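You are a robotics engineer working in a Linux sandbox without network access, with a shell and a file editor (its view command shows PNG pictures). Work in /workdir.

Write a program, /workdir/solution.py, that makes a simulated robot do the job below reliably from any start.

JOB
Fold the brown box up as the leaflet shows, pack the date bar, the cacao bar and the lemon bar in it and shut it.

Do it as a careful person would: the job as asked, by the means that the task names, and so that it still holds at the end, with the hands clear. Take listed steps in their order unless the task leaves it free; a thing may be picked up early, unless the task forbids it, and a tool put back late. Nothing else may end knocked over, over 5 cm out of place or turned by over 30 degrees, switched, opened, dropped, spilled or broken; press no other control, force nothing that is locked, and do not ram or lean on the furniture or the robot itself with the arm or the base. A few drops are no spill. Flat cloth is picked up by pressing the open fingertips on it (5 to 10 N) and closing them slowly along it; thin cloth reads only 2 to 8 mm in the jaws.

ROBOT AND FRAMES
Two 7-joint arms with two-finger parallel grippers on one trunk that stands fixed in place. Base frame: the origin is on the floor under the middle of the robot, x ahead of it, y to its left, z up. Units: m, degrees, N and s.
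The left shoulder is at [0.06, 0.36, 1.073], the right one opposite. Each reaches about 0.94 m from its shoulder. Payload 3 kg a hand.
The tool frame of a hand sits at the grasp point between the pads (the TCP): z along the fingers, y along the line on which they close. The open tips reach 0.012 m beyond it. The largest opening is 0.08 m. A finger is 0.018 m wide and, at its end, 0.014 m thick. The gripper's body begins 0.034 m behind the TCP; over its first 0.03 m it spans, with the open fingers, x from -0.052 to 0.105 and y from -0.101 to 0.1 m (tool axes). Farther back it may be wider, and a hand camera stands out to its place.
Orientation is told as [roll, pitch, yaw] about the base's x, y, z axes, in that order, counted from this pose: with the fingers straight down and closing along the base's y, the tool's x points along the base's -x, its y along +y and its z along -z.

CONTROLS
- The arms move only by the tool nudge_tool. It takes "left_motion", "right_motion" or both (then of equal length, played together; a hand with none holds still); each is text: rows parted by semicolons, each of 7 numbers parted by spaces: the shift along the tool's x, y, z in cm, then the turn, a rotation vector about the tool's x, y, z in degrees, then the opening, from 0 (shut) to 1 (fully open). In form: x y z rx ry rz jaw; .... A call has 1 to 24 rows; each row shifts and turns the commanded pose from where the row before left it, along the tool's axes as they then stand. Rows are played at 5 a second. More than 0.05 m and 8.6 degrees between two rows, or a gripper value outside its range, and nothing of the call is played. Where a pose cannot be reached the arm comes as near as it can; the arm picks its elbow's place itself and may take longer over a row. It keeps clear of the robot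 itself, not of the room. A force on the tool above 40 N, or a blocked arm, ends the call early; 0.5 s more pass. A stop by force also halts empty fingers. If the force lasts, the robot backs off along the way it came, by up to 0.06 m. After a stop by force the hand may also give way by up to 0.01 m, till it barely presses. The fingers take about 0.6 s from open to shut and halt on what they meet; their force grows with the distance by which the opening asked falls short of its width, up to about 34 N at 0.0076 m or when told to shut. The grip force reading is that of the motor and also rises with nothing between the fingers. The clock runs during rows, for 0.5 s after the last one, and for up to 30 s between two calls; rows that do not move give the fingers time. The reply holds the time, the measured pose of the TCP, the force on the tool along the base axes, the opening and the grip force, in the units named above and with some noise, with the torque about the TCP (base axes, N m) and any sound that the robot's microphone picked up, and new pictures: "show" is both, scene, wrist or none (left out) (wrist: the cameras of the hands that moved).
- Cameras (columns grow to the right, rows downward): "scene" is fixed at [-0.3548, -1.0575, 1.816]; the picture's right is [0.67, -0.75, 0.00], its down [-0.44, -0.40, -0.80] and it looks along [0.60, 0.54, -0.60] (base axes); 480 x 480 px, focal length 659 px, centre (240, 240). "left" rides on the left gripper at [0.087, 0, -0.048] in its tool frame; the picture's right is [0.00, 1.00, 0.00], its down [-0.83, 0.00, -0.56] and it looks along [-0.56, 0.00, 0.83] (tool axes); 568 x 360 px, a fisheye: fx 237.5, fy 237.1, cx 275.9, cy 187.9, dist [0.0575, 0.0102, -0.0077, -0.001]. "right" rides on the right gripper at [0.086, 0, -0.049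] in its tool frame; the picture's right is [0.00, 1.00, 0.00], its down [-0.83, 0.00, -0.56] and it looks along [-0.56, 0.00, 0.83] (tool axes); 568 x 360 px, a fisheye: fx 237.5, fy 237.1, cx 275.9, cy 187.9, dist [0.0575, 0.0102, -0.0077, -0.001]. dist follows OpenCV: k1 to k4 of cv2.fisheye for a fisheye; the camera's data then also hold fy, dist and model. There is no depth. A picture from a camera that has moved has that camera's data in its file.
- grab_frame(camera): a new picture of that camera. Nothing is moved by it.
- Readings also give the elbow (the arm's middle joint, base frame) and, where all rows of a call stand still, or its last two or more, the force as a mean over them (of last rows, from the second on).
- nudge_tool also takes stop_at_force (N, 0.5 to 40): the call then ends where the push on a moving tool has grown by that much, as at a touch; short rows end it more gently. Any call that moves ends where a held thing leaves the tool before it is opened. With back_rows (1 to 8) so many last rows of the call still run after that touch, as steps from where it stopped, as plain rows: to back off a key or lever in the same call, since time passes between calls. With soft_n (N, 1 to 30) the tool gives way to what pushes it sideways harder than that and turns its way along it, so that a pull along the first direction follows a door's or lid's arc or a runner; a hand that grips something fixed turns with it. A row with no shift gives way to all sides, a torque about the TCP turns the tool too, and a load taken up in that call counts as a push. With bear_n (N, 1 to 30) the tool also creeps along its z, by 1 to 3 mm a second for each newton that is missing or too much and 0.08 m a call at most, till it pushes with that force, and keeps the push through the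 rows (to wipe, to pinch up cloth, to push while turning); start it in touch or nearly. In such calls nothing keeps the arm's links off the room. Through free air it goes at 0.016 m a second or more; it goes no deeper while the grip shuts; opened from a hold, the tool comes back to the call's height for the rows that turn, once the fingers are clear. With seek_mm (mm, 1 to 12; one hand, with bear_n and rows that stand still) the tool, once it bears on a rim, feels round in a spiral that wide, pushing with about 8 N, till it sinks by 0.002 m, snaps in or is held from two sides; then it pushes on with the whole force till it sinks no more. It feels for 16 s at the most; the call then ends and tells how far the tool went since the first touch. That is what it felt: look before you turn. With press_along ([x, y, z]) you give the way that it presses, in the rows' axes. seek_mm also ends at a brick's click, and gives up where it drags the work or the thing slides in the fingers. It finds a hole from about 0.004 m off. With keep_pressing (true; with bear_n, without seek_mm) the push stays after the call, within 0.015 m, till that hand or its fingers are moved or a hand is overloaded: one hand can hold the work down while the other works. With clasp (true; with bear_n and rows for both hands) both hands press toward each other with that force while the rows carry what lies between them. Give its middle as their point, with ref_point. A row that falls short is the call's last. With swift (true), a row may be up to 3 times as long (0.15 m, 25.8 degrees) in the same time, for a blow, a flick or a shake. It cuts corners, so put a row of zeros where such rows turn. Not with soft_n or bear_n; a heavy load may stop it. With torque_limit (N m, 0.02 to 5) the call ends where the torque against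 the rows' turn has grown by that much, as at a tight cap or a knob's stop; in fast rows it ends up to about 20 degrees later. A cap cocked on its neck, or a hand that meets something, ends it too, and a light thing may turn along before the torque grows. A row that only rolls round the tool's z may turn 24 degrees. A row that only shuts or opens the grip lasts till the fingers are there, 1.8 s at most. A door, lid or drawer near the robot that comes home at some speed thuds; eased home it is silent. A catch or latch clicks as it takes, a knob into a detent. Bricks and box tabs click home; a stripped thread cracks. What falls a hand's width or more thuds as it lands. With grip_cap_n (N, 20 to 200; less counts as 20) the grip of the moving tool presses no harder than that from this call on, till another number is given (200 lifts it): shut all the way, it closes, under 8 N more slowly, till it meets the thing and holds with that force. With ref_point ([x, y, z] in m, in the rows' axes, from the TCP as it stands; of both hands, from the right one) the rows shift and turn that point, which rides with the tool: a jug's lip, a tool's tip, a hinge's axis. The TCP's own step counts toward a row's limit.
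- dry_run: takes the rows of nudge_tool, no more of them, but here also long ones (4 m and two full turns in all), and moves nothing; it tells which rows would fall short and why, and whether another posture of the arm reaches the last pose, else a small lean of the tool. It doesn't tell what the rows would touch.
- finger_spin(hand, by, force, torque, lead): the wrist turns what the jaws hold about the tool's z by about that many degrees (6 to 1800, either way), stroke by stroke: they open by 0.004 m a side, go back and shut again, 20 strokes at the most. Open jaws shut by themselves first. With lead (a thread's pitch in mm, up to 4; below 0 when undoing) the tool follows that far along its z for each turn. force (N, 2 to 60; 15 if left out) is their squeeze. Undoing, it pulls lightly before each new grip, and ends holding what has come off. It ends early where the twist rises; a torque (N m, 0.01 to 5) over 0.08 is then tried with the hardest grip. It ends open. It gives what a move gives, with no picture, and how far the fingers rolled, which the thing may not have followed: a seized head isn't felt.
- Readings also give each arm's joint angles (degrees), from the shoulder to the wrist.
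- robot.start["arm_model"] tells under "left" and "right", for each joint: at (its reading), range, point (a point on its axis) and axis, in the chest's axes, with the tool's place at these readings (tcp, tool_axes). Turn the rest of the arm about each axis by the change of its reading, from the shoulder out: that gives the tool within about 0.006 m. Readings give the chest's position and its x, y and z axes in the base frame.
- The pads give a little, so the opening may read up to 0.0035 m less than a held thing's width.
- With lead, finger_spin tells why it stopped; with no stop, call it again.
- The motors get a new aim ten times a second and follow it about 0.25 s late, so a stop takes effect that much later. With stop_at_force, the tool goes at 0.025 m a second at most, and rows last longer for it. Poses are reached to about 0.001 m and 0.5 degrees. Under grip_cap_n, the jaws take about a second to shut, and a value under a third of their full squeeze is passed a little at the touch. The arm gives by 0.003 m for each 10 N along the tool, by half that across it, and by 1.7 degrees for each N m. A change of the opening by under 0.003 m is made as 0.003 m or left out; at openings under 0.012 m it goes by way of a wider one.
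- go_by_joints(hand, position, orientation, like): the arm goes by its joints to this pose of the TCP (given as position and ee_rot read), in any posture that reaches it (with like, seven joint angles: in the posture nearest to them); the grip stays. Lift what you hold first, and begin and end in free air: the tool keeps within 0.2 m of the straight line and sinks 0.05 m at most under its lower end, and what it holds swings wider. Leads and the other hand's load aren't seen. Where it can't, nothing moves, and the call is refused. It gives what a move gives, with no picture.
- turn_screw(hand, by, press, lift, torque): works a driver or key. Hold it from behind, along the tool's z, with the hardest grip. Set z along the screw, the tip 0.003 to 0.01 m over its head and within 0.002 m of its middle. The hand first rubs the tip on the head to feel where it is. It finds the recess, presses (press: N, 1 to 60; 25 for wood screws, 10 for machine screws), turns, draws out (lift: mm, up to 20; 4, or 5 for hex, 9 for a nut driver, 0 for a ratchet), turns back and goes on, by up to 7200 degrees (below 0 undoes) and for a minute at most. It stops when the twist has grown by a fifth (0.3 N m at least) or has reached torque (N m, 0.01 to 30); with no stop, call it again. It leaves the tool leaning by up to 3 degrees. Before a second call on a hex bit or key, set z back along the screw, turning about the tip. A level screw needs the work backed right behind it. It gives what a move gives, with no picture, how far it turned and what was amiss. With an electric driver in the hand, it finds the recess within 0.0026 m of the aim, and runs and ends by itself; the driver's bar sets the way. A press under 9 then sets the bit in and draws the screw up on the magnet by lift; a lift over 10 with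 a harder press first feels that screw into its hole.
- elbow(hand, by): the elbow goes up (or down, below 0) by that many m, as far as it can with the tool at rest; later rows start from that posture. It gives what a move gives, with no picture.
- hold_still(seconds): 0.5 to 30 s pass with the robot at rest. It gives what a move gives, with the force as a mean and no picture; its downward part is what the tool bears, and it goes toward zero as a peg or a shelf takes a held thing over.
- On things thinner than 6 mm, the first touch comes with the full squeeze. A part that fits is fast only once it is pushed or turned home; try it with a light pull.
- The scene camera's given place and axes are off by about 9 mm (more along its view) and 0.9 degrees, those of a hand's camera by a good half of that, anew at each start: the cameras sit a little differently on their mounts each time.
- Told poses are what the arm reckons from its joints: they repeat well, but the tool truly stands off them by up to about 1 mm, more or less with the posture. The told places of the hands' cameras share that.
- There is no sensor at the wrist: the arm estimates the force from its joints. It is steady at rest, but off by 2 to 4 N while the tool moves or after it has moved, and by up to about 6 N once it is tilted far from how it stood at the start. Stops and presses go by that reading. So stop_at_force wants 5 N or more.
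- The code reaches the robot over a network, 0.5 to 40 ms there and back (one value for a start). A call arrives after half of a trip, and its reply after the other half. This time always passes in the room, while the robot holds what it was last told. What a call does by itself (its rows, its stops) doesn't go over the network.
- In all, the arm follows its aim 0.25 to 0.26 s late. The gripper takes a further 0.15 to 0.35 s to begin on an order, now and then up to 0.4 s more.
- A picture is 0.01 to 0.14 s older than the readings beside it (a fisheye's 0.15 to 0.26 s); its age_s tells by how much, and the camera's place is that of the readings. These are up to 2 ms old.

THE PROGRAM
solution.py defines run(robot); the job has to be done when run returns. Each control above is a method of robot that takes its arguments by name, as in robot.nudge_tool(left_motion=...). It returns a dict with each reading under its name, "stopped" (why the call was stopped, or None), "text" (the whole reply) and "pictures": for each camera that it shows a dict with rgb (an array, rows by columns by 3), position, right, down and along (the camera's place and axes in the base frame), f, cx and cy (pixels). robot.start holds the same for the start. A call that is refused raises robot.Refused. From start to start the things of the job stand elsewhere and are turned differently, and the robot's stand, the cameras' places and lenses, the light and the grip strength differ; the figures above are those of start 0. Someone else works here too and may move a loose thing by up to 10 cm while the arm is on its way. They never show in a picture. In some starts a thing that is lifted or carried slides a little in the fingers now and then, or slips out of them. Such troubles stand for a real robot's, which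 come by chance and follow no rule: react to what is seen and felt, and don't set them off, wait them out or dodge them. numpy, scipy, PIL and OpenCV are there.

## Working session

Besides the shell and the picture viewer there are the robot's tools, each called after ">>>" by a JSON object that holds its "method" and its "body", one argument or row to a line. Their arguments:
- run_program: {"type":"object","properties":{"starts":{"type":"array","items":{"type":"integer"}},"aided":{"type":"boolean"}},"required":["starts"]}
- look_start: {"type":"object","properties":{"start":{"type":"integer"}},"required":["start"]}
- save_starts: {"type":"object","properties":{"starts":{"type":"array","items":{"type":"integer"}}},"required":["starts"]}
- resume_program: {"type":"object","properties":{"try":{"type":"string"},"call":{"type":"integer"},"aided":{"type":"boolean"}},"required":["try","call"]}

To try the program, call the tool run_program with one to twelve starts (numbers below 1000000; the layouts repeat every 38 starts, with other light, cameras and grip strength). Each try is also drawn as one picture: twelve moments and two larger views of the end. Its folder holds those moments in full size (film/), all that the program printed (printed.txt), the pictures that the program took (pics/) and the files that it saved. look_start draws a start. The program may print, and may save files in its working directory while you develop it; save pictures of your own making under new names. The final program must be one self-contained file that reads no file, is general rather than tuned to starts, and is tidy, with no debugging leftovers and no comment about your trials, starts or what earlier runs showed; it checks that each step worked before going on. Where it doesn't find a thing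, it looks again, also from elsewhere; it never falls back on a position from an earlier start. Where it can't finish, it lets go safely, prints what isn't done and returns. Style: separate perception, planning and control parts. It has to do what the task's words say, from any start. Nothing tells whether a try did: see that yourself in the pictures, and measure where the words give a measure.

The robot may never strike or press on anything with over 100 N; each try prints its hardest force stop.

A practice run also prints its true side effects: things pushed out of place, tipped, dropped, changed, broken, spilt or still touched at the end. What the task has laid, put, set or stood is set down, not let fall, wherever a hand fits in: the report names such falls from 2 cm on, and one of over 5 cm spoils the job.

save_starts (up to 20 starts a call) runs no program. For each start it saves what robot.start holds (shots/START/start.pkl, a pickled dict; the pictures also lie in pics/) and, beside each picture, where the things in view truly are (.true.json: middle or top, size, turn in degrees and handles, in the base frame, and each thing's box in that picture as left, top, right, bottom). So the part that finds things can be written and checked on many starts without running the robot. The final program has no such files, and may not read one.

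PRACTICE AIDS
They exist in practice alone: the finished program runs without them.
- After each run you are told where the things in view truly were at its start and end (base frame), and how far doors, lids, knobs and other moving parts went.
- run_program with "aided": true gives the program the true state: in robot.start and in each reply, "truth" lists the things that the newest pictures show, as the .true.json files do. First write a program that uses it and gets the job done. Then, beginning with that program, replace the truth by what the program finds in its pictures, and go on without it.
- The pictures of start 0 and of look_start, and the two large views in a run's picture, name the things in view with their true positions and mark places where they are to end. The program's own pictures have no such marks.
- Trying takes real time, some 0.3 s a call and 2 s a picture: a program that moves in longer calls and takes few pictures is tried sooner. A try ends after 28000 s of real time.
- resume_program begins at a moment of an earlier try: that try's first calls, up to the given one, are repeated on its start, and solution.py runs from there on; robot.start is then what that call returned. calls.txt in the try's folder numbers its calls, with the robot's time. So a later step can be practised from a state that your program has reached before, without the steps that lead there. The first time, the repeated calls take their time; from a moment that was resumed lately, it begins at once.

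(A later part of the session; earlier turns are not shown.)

>>> {"method": "run_program", "body": {
  "starts": [1,9],
  "aided": true
}}

```text
start 1: the program crashed; ended at 307 s after 192 calls; force stops 4, the hardest at 44 N; side effects: bar cacao on the floor; bar cacao broken; bar lemon broken; bar lemon was dropped, not set down; bar cacao was dropped, not set down; cacao bar was let fall 73 cm into its place; picture: runs/017_start1/film.png
truly, at the start (base frame, m): brown box middle [0.642, -0.163, 0.741], turned 176.0 degrees; date bar middle [0.613, 0.154, 0.749], turned 143.0 degrees; brown box inside top [0.642, -0.164, 0.743], turned 176.0 degrees; cacao bar middle [0.695, 0.129, 0.749], turned 174.0 degrees; lemon bar middle [0.808, 0.141, 0.749], turned -93.0 degrees; brown box right side middle [0.539, -0.156, 0.741], turned to 0.0 degrees (shut 90.0, open 0.0); pothos cutting middle [0.669, 0.285, 0.824], turned -20.0 degrees; brown box right front ear middle [0.546, -0.061, 0.741], turned to -0.0 degrees (shut 90.0, open 0.0); brown box right back ear middle [0.533, -0.248, 0.741], turned to 0.0 degrees (shut 90.0, open 0.0); pothos cutting middle [0.723, 0.285, 0.824], turned 20.0 degrees; brown box front wall middle [0.648, -0.07, 0.741], turned to -0.0 degrees (shut 90.0, open 0.0); brown box back wall middle [0.636, -0.256, 0.741], turned to -0.0 degrees (shut 90.0, open 0.0); brown box wall top middle [0.65, -0.045, 0.741], turned to -0.0 degrees (shut 90.0, open 0.0); glass tube middle [0.669, 0.375, 0.813], turned -90.0 degrees; brown box inner wall middle [0.652, -0.02, 0.741], turned to 0.0 degrees (shut 90.0, open 0.0); brown box right lid wing middle [0.537, -0.34, 0.741], turned to 0.0 degrees (shut 90.0, open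 0.0)
truly, at the end (base frame, m): brown box middle [0.32, 0.089, 0.054], turned 91.0 degrees; date bar middle [0.626, 0.202, 0.748], turned 135.0 degrees; brown box inside top [0.321, 0.089, 0.052], turned 91.0 degrees; cacao bar middle [0.548, -0.165, 0.009], turned 70.0 degrees; lemon bar middle [0.319, 0.089, 0.065], turned 91.0 degrees; pothos cutting middle [0.669, 0.285, 0.824], turned -20.0 degrees; pothos cutting middle [0.723, 0.285, 0.824], turned 20.0 degrees; glass tube middle [0.669, 0.375, 0.813], turned -90.0 degrees; cutting holder middle [0.75, 0.285, 0.777], turned -90.0 degrees; pothos cutting middle [0.777, 0.285, 0.824], turned -5.0 degrees; glass tube middle [0.723, 0.375, 0.813], turned -90.0 degrees
truly, parts that move: brown box right side turns from 90 (shut) to 0 (open) degrees: 0 at the start, 0 to 136 on the way, 67.7 at the end; brown box right front ear turns from 90 (shut) to 0 (open) degrees: -0 at the start, -2.8 to 172 on the way, 91.1 at the end; brown box right back ear turns from 90 (shut) to 0 (open) degrees: 0 at the start, -2.8 to 172.1 on the way, 92.2 at the end; brown box front wall turns from 90 (shut) to 0 (open) degrees: -0 at the start, -10.5 to 92.2 on the way, -10.5 at the end; brown box back wall turns from 90 (shut) to 0 (open) degrees: -0 at the start, -1.3 to 83.1 on the way, 27.4 at the end; brown box wall top turns from 90 (shut) to 0 (open) degrees: -0 at the start, -12.2 to 91.1 on the way, -12.2 at the end; brown box inner wall turns from 90 (shut) to 0 (open) degrees: 0 at the start, -2.8 to 12.2 on the way, -2.8 at the end; brown box right lid wing turns from 90 (shut) to 0 (open) degrees: 0 at the start, 0 to 172 on the way, 88.5 at the end
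2.2 g3 | r e(0.7 0.3 -1.2) F(0.9 -0.2 0.7) w0.0 g33
placed    t 257.2 | l e(-0.5 0.1 0.4) F(-0.3 2.1 -1.2) w39.9 g0 | r e(0.6 -0.1 -1.1) F(-2.7 0.0 0.8) w0.0 g32
    SEE [0.504, -0.114, 0.725] 88.0 32 wt=17 fw=-3 lfe=89 rfe=91 ls=68 rs=68 lbe=92 rbe=92 bw=27 l=-1
[[321.0, -108.9, 46.0], [249.5, -181.4, 88.0], [265.5, -294.9, -1.0]]
picked    t 263.5 | l e(-0.3 -0.1 1.3) F(-1.4 1.1 6.0) w23.6 g38 | r e(0.6 -0.1 -1.1) F(-2.1 -0.7 0.2) w0.0 g33
  > heard: thud, thud
  > heard: thud
placed    t 273.9 | l e(-0.1 0.5 0.0) F(0.4 0.9 -2.1) w39.5 g0 | r e(0.7 0.1 -1.1) F(0.1 -0.9 0.5) w0.0 g33
    SEE [0.316, 0.089, 0.081] 91.0 172 
[[107.6, -311.9, 44.0], [-258.0, -227.5, -21.0], [43.4, -492.8, -4.0]]
picked    t 290.2 | l e(-0.2 -1.1 -0.2) F(0.3 0.4 0.0) w26.8 g44 | r e(0.7 0.1 -1.1) F(-0.5 -2.1 2.1) w0.0 g32
  > heard: thud
placed    t 301.4 | l e(0.4 -0.3 0.5) F(0.4 0.6 -2.5) w39.7 g0 | r e(0.9 0.1 -1.2) F(-1.9 1.2 1.2) w0.0 g32
    SEE [0.321, 0.089, 0.054] 91.0 178 
[[107.7, -306.9, 44.0], [-257.9, -222.5, -21.0], [0.0, 1.0, 0.0]]
== s11_shut
  > right hand out of reach, approached as far as the arm can: row 8 (row 8: joint 2, 4 at its end (1 is at the shoulder); short by 0.029 m and 4.0 degrees)
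  > right hand out of reach, approached as far as the arm can: row 1 (row 1: joint 2, 4 at its end (1 is at the shoulder); short by 0.022 m and 3.0 degrees)
  > right hand out of reach, approached as far as the arm can: row 1 (row 1: joint 2, 4 at its end (1 is at the shoulder); short by 0.007 m and 1.0 degrees)
Traceback (most recent call last):
  File "solution.py", line 540, in run
    getattr(job, name)()
    ~~~~~~~~~~~~~~~~~~^^
  File "solution.py", line 506, in s11_shut
    arms.play({"left": self.ease_down(hold), "right": enter[1:]}, 10); report(self, "entered", "right")
    ~~~~~~~~~^^^^^^^^^^^^^^^^^^^^^^^^^^^^^^^^^^^^^^^^^^^^^^^^^^^^^^^^
  File "solution.py", line 282, in play
    self.reply = self.robot.nudge_tool(**motions, **options)
                 ~~~~~~~~~~~~~~~~~~~~~^^^^^^^^^^^^^^^^^^^^^^
Refused: row 1 steps farther than a row can; nothing moved

start 9: the program crashed; ended at 37 s after 24 calls; force stops 3, the hardest at 49 N; side effects: none; picture: runs/017_start9/film.png
truly, at the start (base frame, m): brown box middle [0.666, -0.173, 0.741], turned -178.0 degrees; date bar middle [0.617, 0.122, 0.749], turned 123.0 degrees; brown box inside top [0.666, -0.175, 0.743], turned -178.0 degrees; cacao bar middle [0.859, 0.13, 0.749], turned 46.0 degrees; lemon bar middle [0.734, 0.106, 0.749], turned 115.0 degrees; pothos cutting middle [0.669, 0.285, 0.824], turned -20.0 degrees; pothos cutting middle [0.723, 0.285, 0.824], turned 20.0 degrees; glass tube middle [0.669, 0.375, 0.813], turned -90.0 degrees; pothos cutting middle [0.777, 0.285, 0.824], turned -5.0 degrees; brown box back wall middle [0.669, -0.266, 0.741], turned to -0.0 degrees (shut 90.0, open 0.0); brown box right back ear middle [0.567, -0.269, 0.741], turned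 to 0.0 degrees (shut 90.0, open 0.0); cutting holder middle [0.75, 0.285, 0.777], turned -90.0 degrees; brown box lid middle [0.672, -0.354, 0.741], turned to 0.0 degrees (shut 90.0, open 0.0); brown box right lid wing middle [0.579, -0.36, 0.741], turned to 0.0 degrees (shut 90.0, open 0.0); brown box inner wall middle [0.662, -0.031, 0.741], turned to 0.0 degrees (shut 90.0, open 0.0); glass tube middle [0.723, 0.375, 0.813], turned -90.0 degrees
truly, at the end (base frame, m): brown box middle [0.67, -0.186, 0.741], turned -178.0 degrees; date bar middle [0.617, 0.122, 0.749], turned 123.0 degrees; brown box inside top [0.67, -0.187, 0.743], turned -178.0 degrees; cacao bar middle [0.859, 0.13, 0.749], turned 46.0 degrees; lemon bar middle [0.734, 0.106, 0.749], turned 115.0 degrees; brown box inner wall middle [0.665, -0.043, 0.742], turned to -0.0 degrees (shut 90.0, open 0.0); brown box right back ear middle [0.571, -0.282, 0.742], turned to 0.1 degrees (shut 90.0, open 0.0); brown box wall top middle [0.666, -0.067, 0.742], turned to -0.0 degrees (shut 90.0, open 0.0); brown box front wall middle [0.667, -0.092, 0.742], turned to 0.0 degrees (shut 90.0, open 0.0); brown box right side middle [0.567, -0.189, 0.742], turned to 0.1 degrees (shut 90.0, open 0.0); brown box left front ear middle [0.77, -0.087, 0.742], turned to 0.0 degrees (shut 90.0, open 0.0); brown box back wall middle [0.674, -0.279, 0.741], turned to 0.0 degrees (shut 90.0, open 0.0); brown box right lid wing middle [0.584, -0.373, 0.742], turned to 0.0 degrees (shut 90.0, open 0.0); brown box lid middle [0.677, -0.367, 0.741], turned to -0.0 degrees (shut 90.0, open 0.0); brown box right front ear middle [0.564, -0.094, 0.742], turned to -0.0 degrees (shut 90.0, open 0.0); brown box left side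 middle [0.773, -0.182, 0.742], turned to 0.1 degrees (shut 90.0, open 0.0)
truly, parts that move: brown box back wall turns from 90 (shut) to 0 (open) degrees: -0 at the start, -0 to -0 on the way, 0 at the end; brown box right back ear turns from 90 (shut) to 0 (open) degrees: 0 at the start, 0 to 0.1 on the way, 0.1 at the end; brown box lid turns from 90 (shut) to 0 (open) degrees: 0 at the start, 0 to 0 on the way, -0 at the end; brown box right lid wing turns from 90 (shut) to 0 (open) degrees: 0 at the start, 0 to 0 on the way, 0 at the end; brown box inner wall turns from 90 (shut) to 0 (open) degrees: 0 at the start, 0 to 0 on the way, -0 at the end; brown box right side turns from 90 (shut) to 0 (open) degrees: 0 at the start, 0 to 0.1 on the way, 0.1 at the end; brown box left side turns from 90 (shut) to 0 (open) degrees: 0 at the start, 0 to 0.1 on the way, 0.1 at the end; brown box left back ear turns from 90 (shut) to 0 (open) degrees: 0 at the start, 0 to 0.1 on the way, 0.1 at the end
d its limit at 49 N (the readings are from after the stop); the commanded pose is now the measured one
entered   t 16.1 | l e(0.0 0.0 0.0) F(-0.6 4.4 0.6) w8.6 g2 | r e(0.0 0.0 0.0) F(-1.4 -0.8 1.6) w0.0 g19
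  > stopped in row 1 (left hand): the force on the tool passed its limit at 40 N (the readings are from after the stop); the commanded pose is now the measured one
lifted    t 16.6 | l e(0.0 0.0 0.0) F(-1.0 -0.9 0.6) w0.0 g0 | r e(0.1 0.2 0.0) F(-1.3 -0.2 1.6) w0.0 g18
over      t 19.0 | l e(0.3 0.0 0.5) F(-1.2 -1.0 1.0) w0.0 g0 | r e(0.1 0.2 0.2) F(-1.5 -0.6 0.5) w0.0 g19
    SEE [0.67, -0.186, 0.741] -178.0 0 
    SEE [0.67, -0.186, 0.741] -178.0 0 
gripped   t 26.7 | l e(-0.1 0.5 -0.3) F(-0.5 1.0 0.1) w0.0 g0 | r e(0.4 0.3 0.1) F(1.3 -0.1 2.5) w0.0 g18
carried   t 30.4 | l e(-0.1 0.5 -0.3) F(-0.7 -0.2 -0.7) w0.0 g0 | r e(-0.5 0.3 -0.7) F(-1.2 -0.4 -1.4) w0.0 g19
    SEE [0.67, -0.186, 0.741] -178.0 0 
== s2_side
  > left hand out of reach, approached as far as the arm can: row 8 (row 8: the arm is stretched; short by 0.009 m and 2.0 degrees)
  > left hand out of reach, approached as far as the arm can: row 1 (row 1: the arm is stretched; short by 0.024 m and 5.0 degrees)
  > left hand out of reach, approached as far as the arm can: row 1 (row 1: the arm is stretched; short by 0.006 m and 1.0 degrees)
Traceback (most recent call last):
  File "solution.py", line 540, in run
    getattr(job, name)()
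    ~~~~~~~~~~~~~~~~~~^^
  File "solution.py", line 395, in s2_side
    self.fold(worker, path, hold_down(other(worker), box, (-n * 40, 35), 90 + 90 * n, 6))
    ~~~~~~~~~^^^^^^^^^^^^^^^^^^^^^^^^^^^^^^^^^^^^^^^^^^^^^^^^^^^^^^^^^^^^^^^^^^^^^^^^^^^^
  File "solution.py", line 345, in fold
    arms.play({worker: enter, holder: self.ease_down(hold)}, 7); report(self, "entered")
    ~~~~~~~~~^^^^^^^^^^^^^^^^^^^^^^^^^^^^^^^^^^^^^^^^^^^^^^^^^^
  File "solution.py", line 282, in play
    self.reply = self.robot.nudge_tool(**motions, **options)
                 ~~~~~~~~~~~~~~~~~~~~~^^^^^^^^^^^^^^^^^^^^^^
Refused: row 1 steps farther than a row can; nothing moved
```

```bash
cd /workdir; head -12 runs/017_start9/printed.txt | cut -c1-220; sed -n '/s3_ears/,/s9_back/p' runs/017_start1/printed.txt | cut -c1-200
```

```text
== s0_drag
pressed   t 5.6 | l e(-0.5 -0.5 -0.2) F(-1.1 -0.5 -0.8) w80.0 g0 | r e(1.1 0.4 6.0) F(-1.8 -0.6 12.8) w80.0 g0
  > stopped in row 5 (right hand): the force on the tool passed its limit at 40 N (the readings are from after the stop); the commanded pose is now the measured one
dragged   t 7.1 | l e(-0.3 -0.6 -0.4) F(-0.2 0.4 -0.7) w80.0 g0 | r e(0.0 0.0 0.0) F(-0.5 1.6 1.8) w80.0 g0
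    SEE [0.668, -0.186, 0.741] -178.0 0 
== s1_side
  > stopped in row 9 (left hand): the force on the tool passed its limit at 49 N (the readings are from after the stop); the commanded pose is now the measured one
entered   t 16.1 | l e(0.0 0.0 0.0) F(-0.6 4.4 0.6) w8.6 g2 | r e(0.0 0.0 0.0) F(-1.4 -0.8 1.6) w0.0 g19
  > stopped in row 1 (left hand): the force on the tool passed its limit at 40 N (the readings are from after the stop); the commanded pose is now the measured one
lifted    t 16.6 | l e(0.0 0.0 0.0) F(-1.0 -0.9 0.6) w0.0 g0 | r e(0.1 0.2 0.0) F(-1.3 -0.2 1.6) w0.0 g18
over      t 19.0 | l e(0.3 0.0 0.5) F(-1.2 -1.0 1.0) w0.0 g0 | r e(0.1 0.2 0.2) F(-1.5 -0.6 0.5) w0.0 g19
    SEE [0.67, -0.186, 0.741] -178.0 0 
== s3_ears
gripped   t 52.9 | l e(-0.4 0.4 0.2) F(0.5 0.8 -1.2) w2.7 g44 | r e(0.2 0.0 1.0) F(-0.1 0.3 1.5) w44.5 g0
swept     t 56.0 | l e(-0.2 0.2 0.4) F(0.4 1.6 -0.6) w2.7 g44 | r e(0.4 0.1 0.9) F(-2.1 -0.9 1.5) w44.5 g0
    SEE [0.539, -0.202, 0.742] -86.0 0 rfe=136 ls=72 rs=69 rbe=-1
pinched   t 57.9 | l e(0.4 0.5 0.3) F(3.0 2.2 -0.9) w2.5 g44 | r e(-0.2 -0.3 1.1) F(-3.4 -0.9 2.3) w6.3 g44
    SEE [0.539, -0.201, 0.742] -87.0 0 rfe=172 ls=72 rs=77 rbe=-1
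left      t 63.0 | l e(-0.4 0.2 -0.5) F(-0.4 0.2 -1.5) w49.6 g0 | r e(0.5 -0.8 0.8) F(-0.7 -1.8 -0.5) w44.3 g0
    SEE [0.539, -0.202, 0.742] -87.0 0 rfe=92 ls=68 rs=66
gripped   t 68.5 | l e(0.0 -0.0 -0.2) F(-0.4 1.1 -0.4) w43.5 g0 | r e(-0.6 0.3 0.2) F(-1.1 -1.3 0.6) w2.5 g44
swept     t 71.6 | l e(0.1 0.8 -0.7) F(1.7 0.4 -0.1) w43.5 g0 | r e(-0.8 0.4 0.2) F(-0.2 -0.3 0.6) w2.7 g44
    SEE [0.536, -0.2, 0.742] -85.0 1 lbe=137 rfe=92 rs=72 ls=69 rbe=-1
pinched   t 73.4 | l e(0.5 0.6 -0.4) F(2.5 0.1 -0.6) w6.1 g44 | r e(-0.9 0.2 0.1) F(-1.9 -1.2 -0.4) w2.5 g44
    SEE [0.537, -0.201, 0.742] -85.0 1 lbe=172 rfe=92 rs=72 ls=77 rbe=-1
left      t 78.8 | l e(-0.7 -0.2 0.3) F(0.6 2.1 -0.9) w44.1 g0 | r e(-0.3 0.0 0.3) F(-0.3 -1.1 1.6) w50.0 g0
    SEE [0.537, -0.201, 0.742] -85.0 1 lbe=92 rfe=92 rs=68 ls=67
gripped   t 84.1 | l e(-0.3 0.3 -0.3) F(0.1 1.4 -0.8) w2.7 g44 | r e(0.1 0.0 -0.6) F(-1.2 -0.7 -0.1) w43.9 g0
swept     t 87.2 | l e(-0.3 0.2 -0.2) F(0.0 1.1 -1.0) w2.5 g44 | r e(0.3 -0.3 -0.3) F(1.7 -1.9 0.6) w43.9 g0
    SEE [0.535, -0.202, 0.742] -87.0 1 rbe=138 ls=72 rs=68 lbe=92 rfe=92
pinched   t 89.2 | l e(-0.5 0.2 -0.1) F(-0.6 0.3 0.7) w2.7 g44 | r e(0.8 0.1 -0.2) F(2.7 -0.6 4.6) w6.3 g44
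    SEE [0.535, -0.202, 0.742] -86.0 1 rbe=172 ls=72 rs=76 lbe=92 rfe=92
left      t 94.4 | l e(-0.9 0.1 -0.3) F(-0.8 1.1 -1.3) w49.8 g0 | r e(0.3 0.2 -0.3) F(-0.2 -0.8 1.4) w44.3 g0
    SEE [0.535, -0.202, 0.742] -86.0 1 rbe=93 ls=68 rs=66 lbe=92
gripped   t 100.1 | l e(0.1 -0.3 -0.4) F(-0.3 1.6 1.2) w43.9 g0 | r e(-0.1 -0.5 -0.8) F(0.8 -3.5 1.7) w2.5 g44
swept     t 103.3 | l e(-0.2 -0.0 0.1) F(-1.3 1.1 0.5) w43.9 g0 | r e(-0.1 -0.4 -0.8) F(1.0 -1.6 1.1) w2.5 g44
    SEE [0.538, -0.201, 0.742] -88.0 0 lfe=138 rbe=93 rs=72 ls=68 rfe=92 lbe=92
pinched   t 105.1 | l e(-1.3 -0.5 0.1) F(-2.4 1.4 2.7) w6.1 g44 | r e(0.7 -0.7 -0.2) F(2.7 -2.5 1.2) w2.7 g45
    SEE [0.538, -0.202, 0.742] -88.0 0 lfe=172 rbe=93 rs=72 ls=76 rfe=92 lbe=92
== s4_front
entered   t 113.4 | l e(0.1 -0.1 -0.4) F(-3.0 2.7 -1.1) w0.0 g34 | r e(0.7 -0.8 0.8) F(-0.2 -3.0 5.5) w2.5 g44
    SEE [0.539, -0.202, 0.741] -88.0 0 rbe=93 rs=72 rfe=92 lfe=92 lbe=92
lifted    t 116.1 | l e(0.2 -0.1 -0.8) F(-1.5 1.5 -3.0) w0.0 g34 | r e(0.7 -0.5 0.7) F(0.2 -2.5 6.7) w2.7 g44
    SEE [0.539, -0.201, 0.744] -89.0 2 iw=7 rbe=93 wt=8 rs=74 fw=54 rfe=92 lfe=92 lbe=92 ls=66
over      t 117.5 | l e(-0.4 -0.2 -0.5) F(-2.8 0.6 -2.0) w0.0 g34 | r e(0.6 -0.5 0.7) F(0.5 -2.5 6.5) w2.5 g44
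    SEE [0.539, -0.201, 0.743] -89.0 1 iw=5 rbe=93 wt=6 rs=73 fw=82 rfe=92 lfe=92 ls=66 lbe=92
    SEE [0.538, -0.201, 0.741] -88.0 0 rbe=93 rs=72 iw=1 wt=1 rfe=92 fw=38 lfe=92 lbe=92
== s5_roll
carried   t 128.0 | l e(-0.3 0.0 1.3) F(-0.8 0.7 0.0) w0.0 g34 | r e(0.8 0.3 1.9) F(-1.5 -0.3 9.1) w2.7 g44
    SEE [0.628, -0.189, 0.741] 165.0 0 rbe=93 rs=90 rfe=92 lbe=92 fw=38 wt=1 ls=66 lfe=92
lifted    t 136.2 | l e(-0.7 -0.2 -0.3) F(2.0 2.4 -0.2) w31.0 g0 | r e(1.2 0.1 1.8) F(-0.9 0.1 8.2) w2.5 g44
    SEE [0.629, -0.19, 0.741] 164.0 0 rbe=93 iw=3 wt=4 rs=90 fw=88 lfe=92 rfe=92 ls=66 lbe=92
over      t 137.1 | l e(0.3 0.7 -0.1) F(2.6 5.5 -0.3) w30.6 g0 | r e(0.9 -0.8 1.7) F(-1.7 -2.1 9.1) w2.5 g44
    SEE [0.629, -0.192, 0.742] 164.0 0 iw=10 rbe=93 wt=13 rs=90 fw=91 lfe=95 rfe=96 ls=66 lbe=92
over      t 138.1 | l e(1.2 2.1 -0.3) F(4.3 7.7 0.7) w30.6 g0 | r e(0.8 -1.2 1.6) F(-2.2 -2.7 9.4) w2.7 g44
    SEE [0.629, -0.193, 0.742] 163.0 0 wt=25 iw=12 rbe=93 rs=90 fw=92 lfe=101 rfe=114 ls=66 lbe=92
over      t 139.0 | l e(1.3 1.6 1.2) F(4.3 7.1 2.9) w30.6 g0 | r e(1.0 -1.5 1.6) F(-2.0 -3.5 9.1) w2.7 g44
    SEE [0.629, -0.194, 0.741] 163.0 0 wt=44 iw=12 rbe=93 fw=92 rs=90 lfe=110 rfe=117 ls=67 lbe=92
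over      t 140.0 | l e(1.4 1.2 4.5) F(1.4 8.9 7.3) w30.8 g0 | r e(1.0 -1.6 1.6) F(-1.3 -3.3 8.7) w2.7 g44
    SEE [0.63, -0.194, 0.741] 163.0 0 wt=66 iw=10 rbe=93 fw=92 rs=90 lfe=127 rfe=119 ls=75 lbe=92
freed     t 141.5 | l e(0.0 -1.6 4.4) F(1.5 3.7 5.4) w31.2 g0 | r e(-0.1 -0.4 -0.3) F(0.6 -0.1 -0.1) w29.6 g0
    SEE [0.628, -0.197, 0.741] 163.0 0 wt=67 iw=10 fw=92 lfe=126 rbe=93 rs=90 rfe=112 ls=75 lbe=92
second    t 146.8 | l e(-0.6 -2.5 5.8) F(-1.0 1.3 9.8) w31.5 g2 | r e(1.2 -0.7 -0.4) F(4.5 -1.0 2.6) w2.7 g44
    SEE [0.628, -0.201, 0.741] 165.0 0 wt=65 iw=8 ls=70 fw=90 lbe=92 lfe=123 rfe=105 rs=81 rbe=93
upright   t 148.5 | l e(-1.4 -3.0 4.3) F(-0.8 1.0 6.7) w31.5 g2 | r e(1.9 -0.9 1.4) F(2.9 -1.7 3.6) w2.5 g44
    SEE [0.627, -0.201, 0.741] 165.0 0 wt=68 iw=8 fw=91 ls=90 lbe=92 lfe=94 rfe=107 rs=82 rbe=93
over      t 149.3 | l e(-1.1 -2.7 4.2) F(-1.2 -0.4 7.2) w31.5 g2 | r e(1.8 -0.8 1.4) F(3.4 -0.7 3.5) w2.5 g44
    SEE [0.627, -0.201, 0.741] 165.0 0 wt=83 iw=9 fw=86 ls=90 lbe=92 lfe=92 rfe=106 rs=86 rbe=93
freed     t 150.8 | l e(-1.1 -2.4 3.6) F(-0.3 -0.1 5.7) w31.4 g2 | r e(0.2 -0.8 -0.2) F(-0.1 -1.9 -0.6) w29.5 g0
    SEE [0.626, -0.2, 0.741] 164.0 0 wt=85 iw=9 fw=85 lfe=92 ls=87 lbe=92 rfe=106 rs=87 rbe=93
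down      t 154.7 | l e(-0.6 -3.1 6.6) F(-2.8 2.3 11.5) w31.4 g1 | r e(-0.8 1.2 1.8) F(0.4 -0.6 0.5) w29.5 g0
    SEE [0.627, -0.2, 0.741] 164.0 0 wt=91 iw=9 fw=88 lfe=95 rfe=109 ls=90 rs=92 lbe=92 rbe=93
down      t 155.6 | l e(0.7 -3.0 14.8) F(-5.0 7.9 21.9) w31.0 g0 | r e(-1.0 1.4 1.9) F(0.0 -0.3 0.1) w29.5 g0
    SEE [0.628, -0.201, 0.741] 164.0 0 wt=91 iw=10 fw=88 lfe=95 rfe=109 ls=90 rs=92 lbe=92 rbe=93
  > stopped in row 2 (left hand): the force on the tool passed its limit at 40 N (the readings are from after the stop); the commanded pose is now the measured one
down      t 156.8 | l e(0.0 0.0 0.0) F(0.6 1.3 5.0) w31.2 g1 | r e(-0.4 1.1 1.7) F(1.1 -0.2 0.8) w29.5 g0
    SEE [0.629, -0.203, 0.741] 164.0 0 wt=86 iw=7 fw=91 lfe=97 rfe=109 ls=89 rs=90 lbe=92 rbe=93
  > stopped in row 8 (left hand): the force on the tool passed its limit at 40 N (the readings are from after the stop); the commanded pose is now the measured one
pinched   t 158.9 | l e(0.0 0.0 0.0) F(0.3 1.3 7.7) w0.0 g0 | r e(-0.2 1.6 1.7) F(0.3 0.5 0.1) w29.5 g0
    SEE [0.628, -0.208, 0.741] 164.0 0 wt=85 iw=6 fw=86 lfe=94 rfe=105 ls=87 rs=87 lbe=92 rbe=92
  > stopped in row 4 (left hand): the force on the tool passed its limit at 44 N (the readings are from after the stop); the commanded pose is now the measured one
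    SEE [0.626, -0.221, 0.741] 163.0 0 wt=87 fw=81 iw=7 lfe=89 rfe=99 ls=88 rs=86 lbe=92 rbe=92
== s6_turn
gripped   t 167.4 | l e(-0.4 0.5 0.5) F(0.2 0.4 -0.2) w40.3 g0 | r e(-0.0 0.2 0.5) F(-0.1 -1.4 2.3) w2.7 g44
carried   t 169.9 | l e(-0.4 0.5 0.5) F(-0.1 0.7 -0.1) w40.3 g0 | r e(-0.5 0.7 0.7) F(0.3 -0.4 4.6) w2.7 g44
    SEE [0.696, -0.199, 0.742] 90.0 0 ls=68 lfe=89 iw=2 lbe=92 wt=53 fw=52 rfe=92 rbe=92 rs=68
== s7_flap
entered   t 181.2 | l e(-0.8 0.3 0.2) F(-0.3 2.2 -0.8) w0.0 g32 | r e(0.2 0.3 6.3) F(-6.4 -2.4 21.4) w0.0 g30
lifted    t 182.9 | l e(-0.9 0.6 -0.7) F(-2.7 4.0 -6.6) w0.0 g32 | r e(1.1 0.2 6.3) F(-4.0 -2.0 20.6) w0.0 g30
over      t 185.1 | l e(-2.8 -1.2 4.4) F(-8.3 1.5 5.6) w0.0 g32 | r e(2.7 0.2 6.4) F(-0.4 -1.6 16.2) w0.0 g30
    SEE [0.699, -0.204, 0.742] 88.0 1 lf=172 l=-2 lbe=92 rbe=92 ls=68 rs=68 lfe=89 rfe=92
    SEE [0.699, -0.204, 0.742] 88.0 0 lf=88 lbe=92 rbe=92 ls=68 rs=68 lfe=89 rfe=92
== s8_wings
entered   t 193.8 | l e(0.0 0.2 0.1) F(0.0 2.1 -0.8) w0.0 g32 | r e(1.7 0.8 8.9) F(-4.6 1.6 22.8) w0.0 g31
lifted    t 195.5 | l e(-1.0 1.8 -0.3) F(0.2 6.0 -3.0) w0.0 g32 | r e(2.7 -1.1 9.4) F(-3.4 -2.4 22.5) w0.0 g30
over      t 197.7 | l e(1.3 3.9 6.0) F(-3.6 16.5 12.1) w0.0 g32 | r e(2.7 -1.3 9.5) F(-1.2 -2.6 21.7) w0.0 g30
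    SEE [0.699, -0.205, 0.742] 88.0 0 rlw=172 l=-6 llw=2 lf=88 bw=3 lbe=94 rbe=92 ls=70 rs=68 lfe=89 fw=52
    SEE [0.699, -0.206, 0.742] 88.0 0 llw=2 rlw=89 lbe=94 lf=88 rbe=92 ls=70 rs=68 lfe=89 fw=52
entered   t 204.7 | l e(1.5 -1.7 9.6) F(-3.4 2.9 16.9) w0.0 g32 | r e(-0.8 0.5 -0.2) F(0.4 -1.3 1.2) w0.0 g30
lifted    t 206.4 | l e(3.1 0.2 9.6) F(-1.0 4.5 17.8) w0.0 g32 | r e(-0.2 -1.7 -0.3) F(-1.4 -5.3 -0.6) w0.0 g30
over      t 208.6 | l e(2.9 0.1 10.0) F(-0.1 3.0 16.6) w0.0 g32 | r e(0.1 -6.1 4.2) F(-4.0 -15.5 13.0) w0.0 g31
    SEE [0.699, -0.205, 0.742] 87.0 0 llw=172 rlw=89 l=-8 lf=88 bw=4 rbe=94 lbe=92 rs=71 ls=68 rfe=92 fw=52
    SEE [0.7, -0.205, 0.741] 87.0 0 rlw=89 llw=89 rbe=94 lf=88 lbe=92 rs=71 ls=68 rfe=92 fw=52
== s9_back
```

```bash
cd /workdir && head -12 runs/017_start9/calls.txt | cut -c1-900; ls runs/017_start9/film runs/017_start9/pics
```

```text
1 3.0 s nudge_tool
2 4.1 s nudge_tool
3 5.6 s nudge_tool
4 7.1 s nudge_tool
5 9.0 s nudge_tool
6 9.0 s grab_frame
7 12.7 s nudge_tool
8 13.8 s nudge_tool
9 16.1 s nudge_tool
10 16.6 s nudge_tool
11 19.0 s nudge_tool
12 19.0 s grab_frame
runs/017_start9/film:
00_0s.png
01_6s.png
02_6s.png
03_13s.png
04_19s.png
05_19s.png
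06_25s.png
07_25s.png
08_30s.png
09_36s.png
10_36s.png
11_37s.png

runs/017_start9/pics:
000_left.json
000_left.png
000_right.json
000_right.png
000_scene.json
000_scene.png
007_right.json
007_right.png
015_left.json
015_left.png
017_right.json
017_right.png
025_right.json
025_right.png
```

View /workdir/runs/017_start9/film.png

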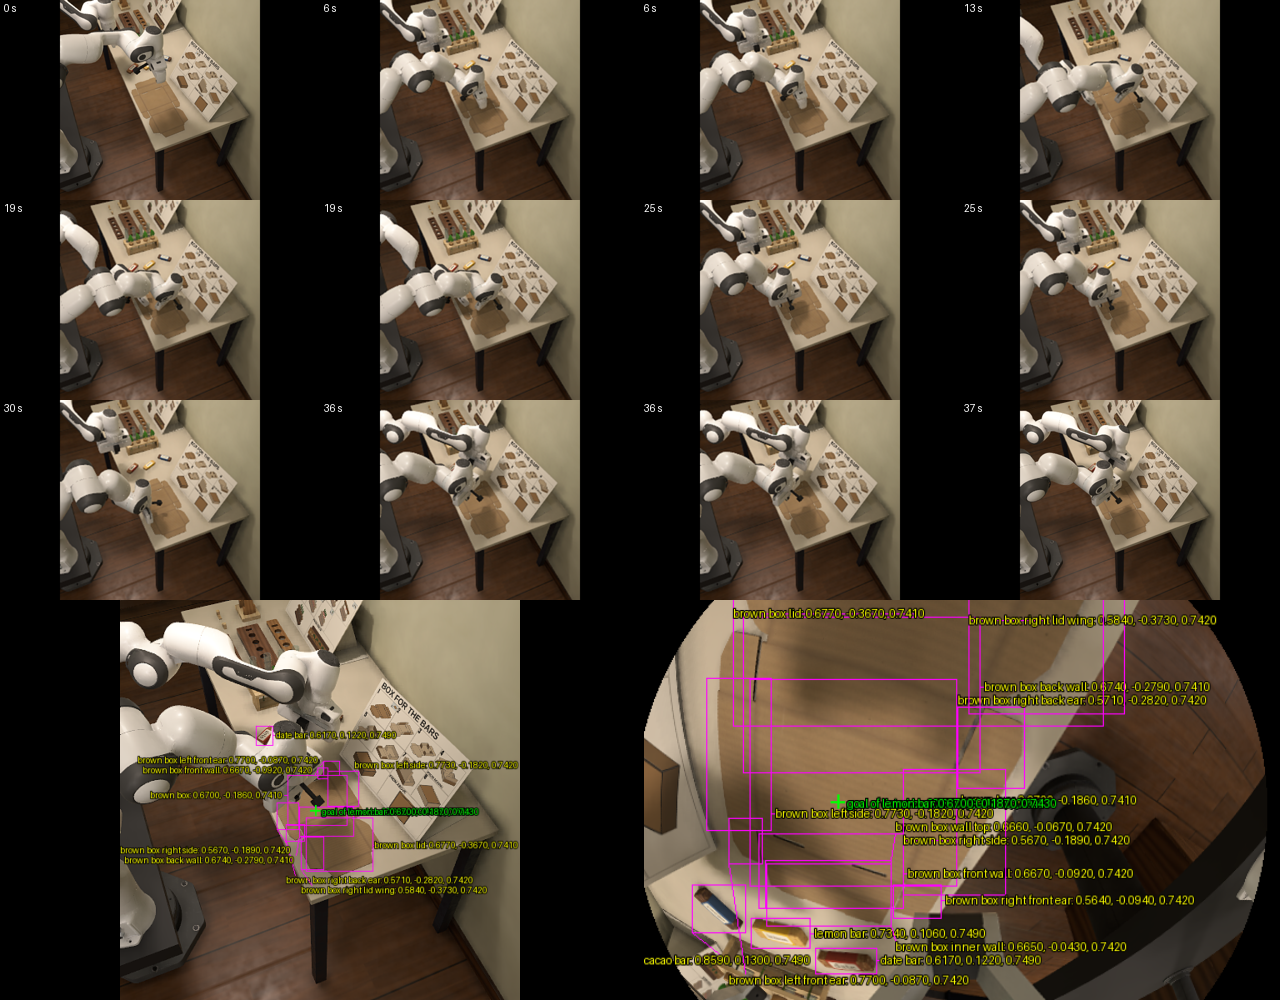

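```bash
cd /workdir; ls; ls dev dev/src; wc -l dev/src/*; cat dev/src/a_base.py dev/src/b_aid.py dev/src/c_plan.py
```

```text
dev
pics
runs
shots
solution.py
start0
dev:
cam.py
dill_lite.py
e1.py
e2.py
e3.py
e4.py
film.py
gap.py
kin.py
lay.py
lib0.py
lib1.py
loc.py
reach.py
sim.py
src
src_v1
src_v2
sub.py
v

dev/src:
a_base.py
b_aid.py
c_plan.py
d_ctrl.py
e_job.py
z_dev.py
   66 dev/src/a_base.py
   20 dev/src/b_aid.py
  156 dev/src/c_plan.py
   67 dev/src/d_ctrl.py
  208 dev/src/e_job.py
   24 dev/src/z_dev.py
  541 total
"""Fold a roll-end mailer box, pack three bars in it and shut it."""
import cv2
import numpy as np
from scipy.optimize import least_squares
from scipy.spatial.transform import Rotation

# Lengths are in mm and angles in degrees throughout; heights count from the table top.
# Box frame: origin under the middle of the base, +y toward the lid, +x toward the right side.
HANDS = ("left", "right")
TABLE_Z = 740.0
DOWN = np.diag([-1.0, 1.0, -1.0])
CARD = 3.0
SIDE_X, SIDE_L = 81.5, 43.5
EAR_Y = 68.3
WALL_Y, WALL_L, TOP_L, INNER_L = 71.5, 43.5, 6.5, 40.5
BACK_L, LID_L = 43.1, 132.8
WING_X, WING_L = 77.0, 36.0
FLAP_Y, FLAP_L = 247.4, 35.6
BAR_NAMES = ("date", "cacao", "lemon")


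class Trouble(Exception):
    """A step that cannot be carried out."""


def unit(angle):
    return np.array([np.cos(np.radians(angle)), np.sin(np.radians(angle))])


def wrap(angle, centre=0.0, period=360.0):
    return (angle - centre + period / 2) % period - period / 2 + centre


def turn(vector):
    return Rotation.from_rotvec(vector, degrees=True).as_matrix()


def other(hand):
    return "left" if hand == "right" else "right"


class Place:
    """A pose on the table."""

    def __init__(self, x, y, yaw):
        self.xy = np.array([x, y], float)
        self.yaw = float(yaw)
        self.axes = turn([0, 0, yaw])

    def world(self, points):
        points = np.asarray(points, float)
        n = points.shape[-1]
        return points @ self.axes[:n, :n].T + np.append(self.xy, 0)[:n]

    def local(self, points):
        points = np.asarray(points, float)
        n = points.shape[-1]
        return (points - np.append(self.xy, 0)[:n]) @ self.axes[:n, :n]

    def __repr__(self):
        return "(%.1f, %.1f, %.1f deg)" % (*self.xy, self.yaw)


ROOM = Place(0, 0, 0)


class Eyes:
    def __init__(self, robot):
        self.robot = robot; self.edge = 527.0; self.T = {}
        self.take(robot.start.get('truth', []))
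    def take(self, T):
        for t in T: self.T[t['name']] = t
    def look(self, *cams):
        seen = {}
        for c in cams:
            T = self.robot.grab_frame(camera=c)['truth']; self.take(T)
            seen.update({t['name'][10:]: t['now'] for t in T if 'now' in t})
        b = self.T['brown box']
        print('    SEE', b['centre'], b['yaw'], b['tilt'], ' '.join('%s=%.0f' % (''.join(w[0] for w in k.split()), v) for k, v in seen.items() if abs(v) > 1))
    @property
    def box(self):
        b = self.T['brown box']; return Place(b['centre'][0]*1000, b['centre'][1]*1000, b['yaw'])
    def bar(self, n):
        b = self.T[n + ' bar']; return Place(b['centre'][0]*1000, b['centre'][1]*1000, b['yaw'])


# ------------------------------------------------------------------ planning
# A waypoint is [x, y, z of the TCP, yaw, lean about x, lean about y, opening].
YAW_MIDDLE = {"left": -85.0, "right": 65.0}
TIP = (0, 0, 12)
INNER_CORNER = (-8.5, 0, 11.5)
OUTER_CORNER = (7.5, 0, 12)
PRESS = 9.0
ROLL_X = -18.0


def attitude(way):
    return turn([way[4], way[5], 0]) @ turn([0, 0, way[3]]) @ DOWN


def waypoint(hand, place, at, facing, lean=0.0, toward=None, jaw=0.0, part=TIP):
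    """Put `part` of the tool at `at`, the camera side facing one way and the wrist leaning another."""
    yaw = wrap(place.yaw + facing - 180, YAW_MIDDLE[hand])
    tilt = lean * unit(place.yaw + (facing if toward is None else toward) + 90)
    way = np.array([0, 0, 0, yaw, *tilt, jaw], float)
    way[:3] = place.world(at) - attitude(way) @ part
    return way


def raised(way, by):
    return way + [0, 0, by, 0, 0, 0, 0]


def with_jaw(way, jaw):
    return np.append(way[:6], jaw)


def hold_down(hand, box, at, facing, lean, skew=0.0):
    """Shut fingers bearing on flat card."""
    toward = facing + np.degrees(np.arctan2(skew, lean))
    corner = (7.5, -13 * np.sign(skew), 12)
    return waypoint(hand, box, (*at, CARD - PRESS), facing, np.hypot(lean, skew), toward, part=corner)


def fold_path(hand, box, hinge, outward, length, stop, end_lean, skew=0.0):
    """Get under an overhanging panel, carry it round and crease it flat on its parent."""
    def way(uz, lean):
        at = hinge + uz[0] * unit(outward)
        toward = outward + np.degrees(np.arctan2(skew, lean))
        return waypoint(hand, box, (*at, uz[1]), outward, np.hypot(lean, skew), toward, part=(-8.5, -13 * np.sign(skew), 11.5))

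    def face(angle, radius, push=0.0):
        return radius * unit(angle) + (CARD / 2 - push) * unit(angle - 90) + [0, CARD / 2]

    ramp = 30.0
    below = 12 * unit(270 - ramp)
    enter = [way((length + 9, 15), ramp), way((length + 9, -15), ramp), way((length - 5, -15), ramp)]
    lift = [way(face(a, length) + below, ramp) for a in range(0, 61, 12)]
    over = []
    for a in np.linspace(60, stop, round((stop - 60) / 15) + 1)[1:]:
        share = (a - 60) / (stop - 60)
        radius = np.interp(a, [120, 180], [length - 12, length + 2] if length > 40 else [length - 6, length + 8])
        push = np.interp(a, [60, 135, 165, 180], [1, 4, 3, 4] if length > 40 else [1, 4, 2, -3])
        over.append(way(face(a, radius, push), ramp + (end_lean - ramp) * share))
    if stop > 90:
        leave = [way(face(a, length - 8), end_lean) for a in (150, 120, 90) if a < stop] + [way((16, length + 15), end_lean)]
    else:
        leave = [way(face(55, length - 8), end_lean), way((length, length / 2), end_lean), way((length + 5, length), end_lean)]
    return enter, lift, over, leave


def astride(hand, box, side, at, lean, jaw, facing, back=0.0):
    """Jaws across a side wall that leans outward; `at` is (inward, along the box, up the wall)."""
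    point = turn([0, side * lean, 0]) @ [-side * at[0], at[1], at[2]] + [side * SIDE_X, 0, CARD / 2]
    return waypoint(hand, box, point, facing, np.hypot(lean, back), np.degrees(np.arctan2(back, side * lean)), jaw)


def ear_path(hand, box, side, end):
    """Sweep an ear round with one finger, then pinch it flat on the side wall."""
    def way(inward, along, lean, jaw=44.0, up=22.0):
        return astride(hand, box, side, (inward, end * (EAR_Y - along), up), lean, jaw, FACING[hand])

    enter = [way(-68, -38, 6, up=60), way(-68, -38, 6, up=24)]
    sweep = [way(*p) for p in ((-34, -40, 8), (-15, -32, 11), (-3, -15, 14), (1, 5, 14), (1, 24, 14))]
    pinch = [way(1, 24, 14, 0)] * 4
    leave = [way(1, 24, 14)] * 3 + [way(3, 0, 14), way(3, -22, 14), way(3, -22, 14, up=60)]
    return enter, sweep, pinch, leave


def slide_path(grip, box, route):
    """The waypoints of a hand that takes the box along the route."""
    path, last = [], box
    for goal in route:
        n = int(max(abs(goal.yaw - last.yaw) / 7.5, np.linalg.norm(goal.xy - last.xy) / 15)) + 1
        for share in np.arange(1, n + 1) / n:
            place = Place(*(last.xy + (goal.xy - last.xy) * share), last.yaw + (goal.yaw - last.yaw) * share)
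            spin = place.yaw - box.yaw
            path.append(np.r_[place.world(box.local(grip[:3])), grip[3] + spin, turn([0, 0, spin])[:2, :2] @ grip[4:6], grip[6]])
        last = goal
    return path


def side_grip(hand, box, side, end, lean=18.0, jaw=50.0, up=20.0):
    """A hold on a side wall near one end, the wrist leaning out past that end."""
    return astride(hand, box, side, (0, end * 42, up), lean, jaw, FACING[hand], end * BACK)


import os; FACING = {"left": float(os.environ.get("FL",270)), "right": float(os.environ.get("FR",90))}; BACK=float(os.environ.get("BACK",12))
def roll_path(box):
    """Push the front wall upright, turn the inner wall over its top and fork it down inside."""
    jaw = 31.0
    inward = np.sign(attitude(waypoint("left", box, (0, 0, 0), 0))[:, 1] @ box.axes[:, 1])

    def way(uz, lean, across, opening=jaw):
        return waypoint("left", box, (ROLL_X, -WALL_Y - uz[0], uz[1]), 0, lean, -90, opening, (0, inward * across, 12))

    back = jaw / 2 + 13.5
    enter = way((102, 23), 14, back)
    lift = [way(uz, lean, back) for uz, lean in (((84, 24), 15), ((72, 42), 21), ((58, 56), 27), ((44, 66), 32), ((30, 73), 32), ((15, 77), 32), ((1, 78), 32))]
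    over = [way(uz, lean, back) for uz, lean in (((-14, 77), 32), ((-26, 73), 32), ((-36, 65), 31), ((-42, 54), 30))]
    over.append(way((0.5, 30), 25, -jaw / 2))
    down = [way((0.5, z), lean, -jaw / 2) for z, lean in ((27, 18), (23, 9), (19, 0))]
    pinch = [way((-TOP_L / 2 - (w - 9.5) / 2, 19), 0, 0, w) for w in (22, 15)] + [way((-TOP_L / 2, 19), 0, 0, 0)] * 3
    return enter, lift, over, down, pinch


def lid_face(hinge, angle, radius):
    """A point of the lid's outer face, behind and above the foot of the back wall."""
    return np.array([0, CARD / 2 + hinge]) + radius * unit(angle) + CARD / 2 * unit(angle - 90)


def back_path(box, x, start):
    """Get under the end of the lid and bring it upright together with the back wall."""
    def way(uz):
        return waypoint("right", box, (x, WALL_Y + uz[0], uz[1]), 90, 30, part=INNER_CORNER)

    length, below = BACK_L + LID_L, 14 * unit(240)
    first = lid_face(0, start, length) + below
    enter = [way((length + 14, 75)), way((length + 14, first[1])), way(first)]
    lift = [way(lid_face(0, a, length) + below) for a in np.linspace(start, 55, 6)]
    lift += [way(lid_face(0, a, length - 16)) for a in (65, 77, 90)]
    leave = [way(lid_face(0, a, length - 16)) for a in (75, 60)] + [way(lid_face(0, a, length) + below) for a in (45, 30, 20)]
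    return enter, lift, leave + [way((length + 20, 60))]


def on_lid(box, gape, push=0.0):
    """The right hand on the lid while that stands open by `gape`."""
    lean, radius = (np.interp(gape, [0, 25, 90], v) for v in ([14, 16, 30], [92, 88, 116]))
    part, radius = (INNER_CORNER, radius) if gape > lean else (OUTER_CORNER, radius - 16)
    u, z = lid_face(BACK_L, 180 - gape, radius)
    return waypoint("right", box, (0, WALL_Y + u, z - push), 90, lean, part=part)


def at_flap(box, y, z):
    return waypoint("left", box, (0, y, z), 270, 34, part=INNER_CORNER)


def on_front(box):
    """The left hand bearing on the top of the front wall."""
    return waypoint("left", box, (0, -69, 46.5 - PRESS + 3), 270, 34, part=OUTER_CORNER)
```

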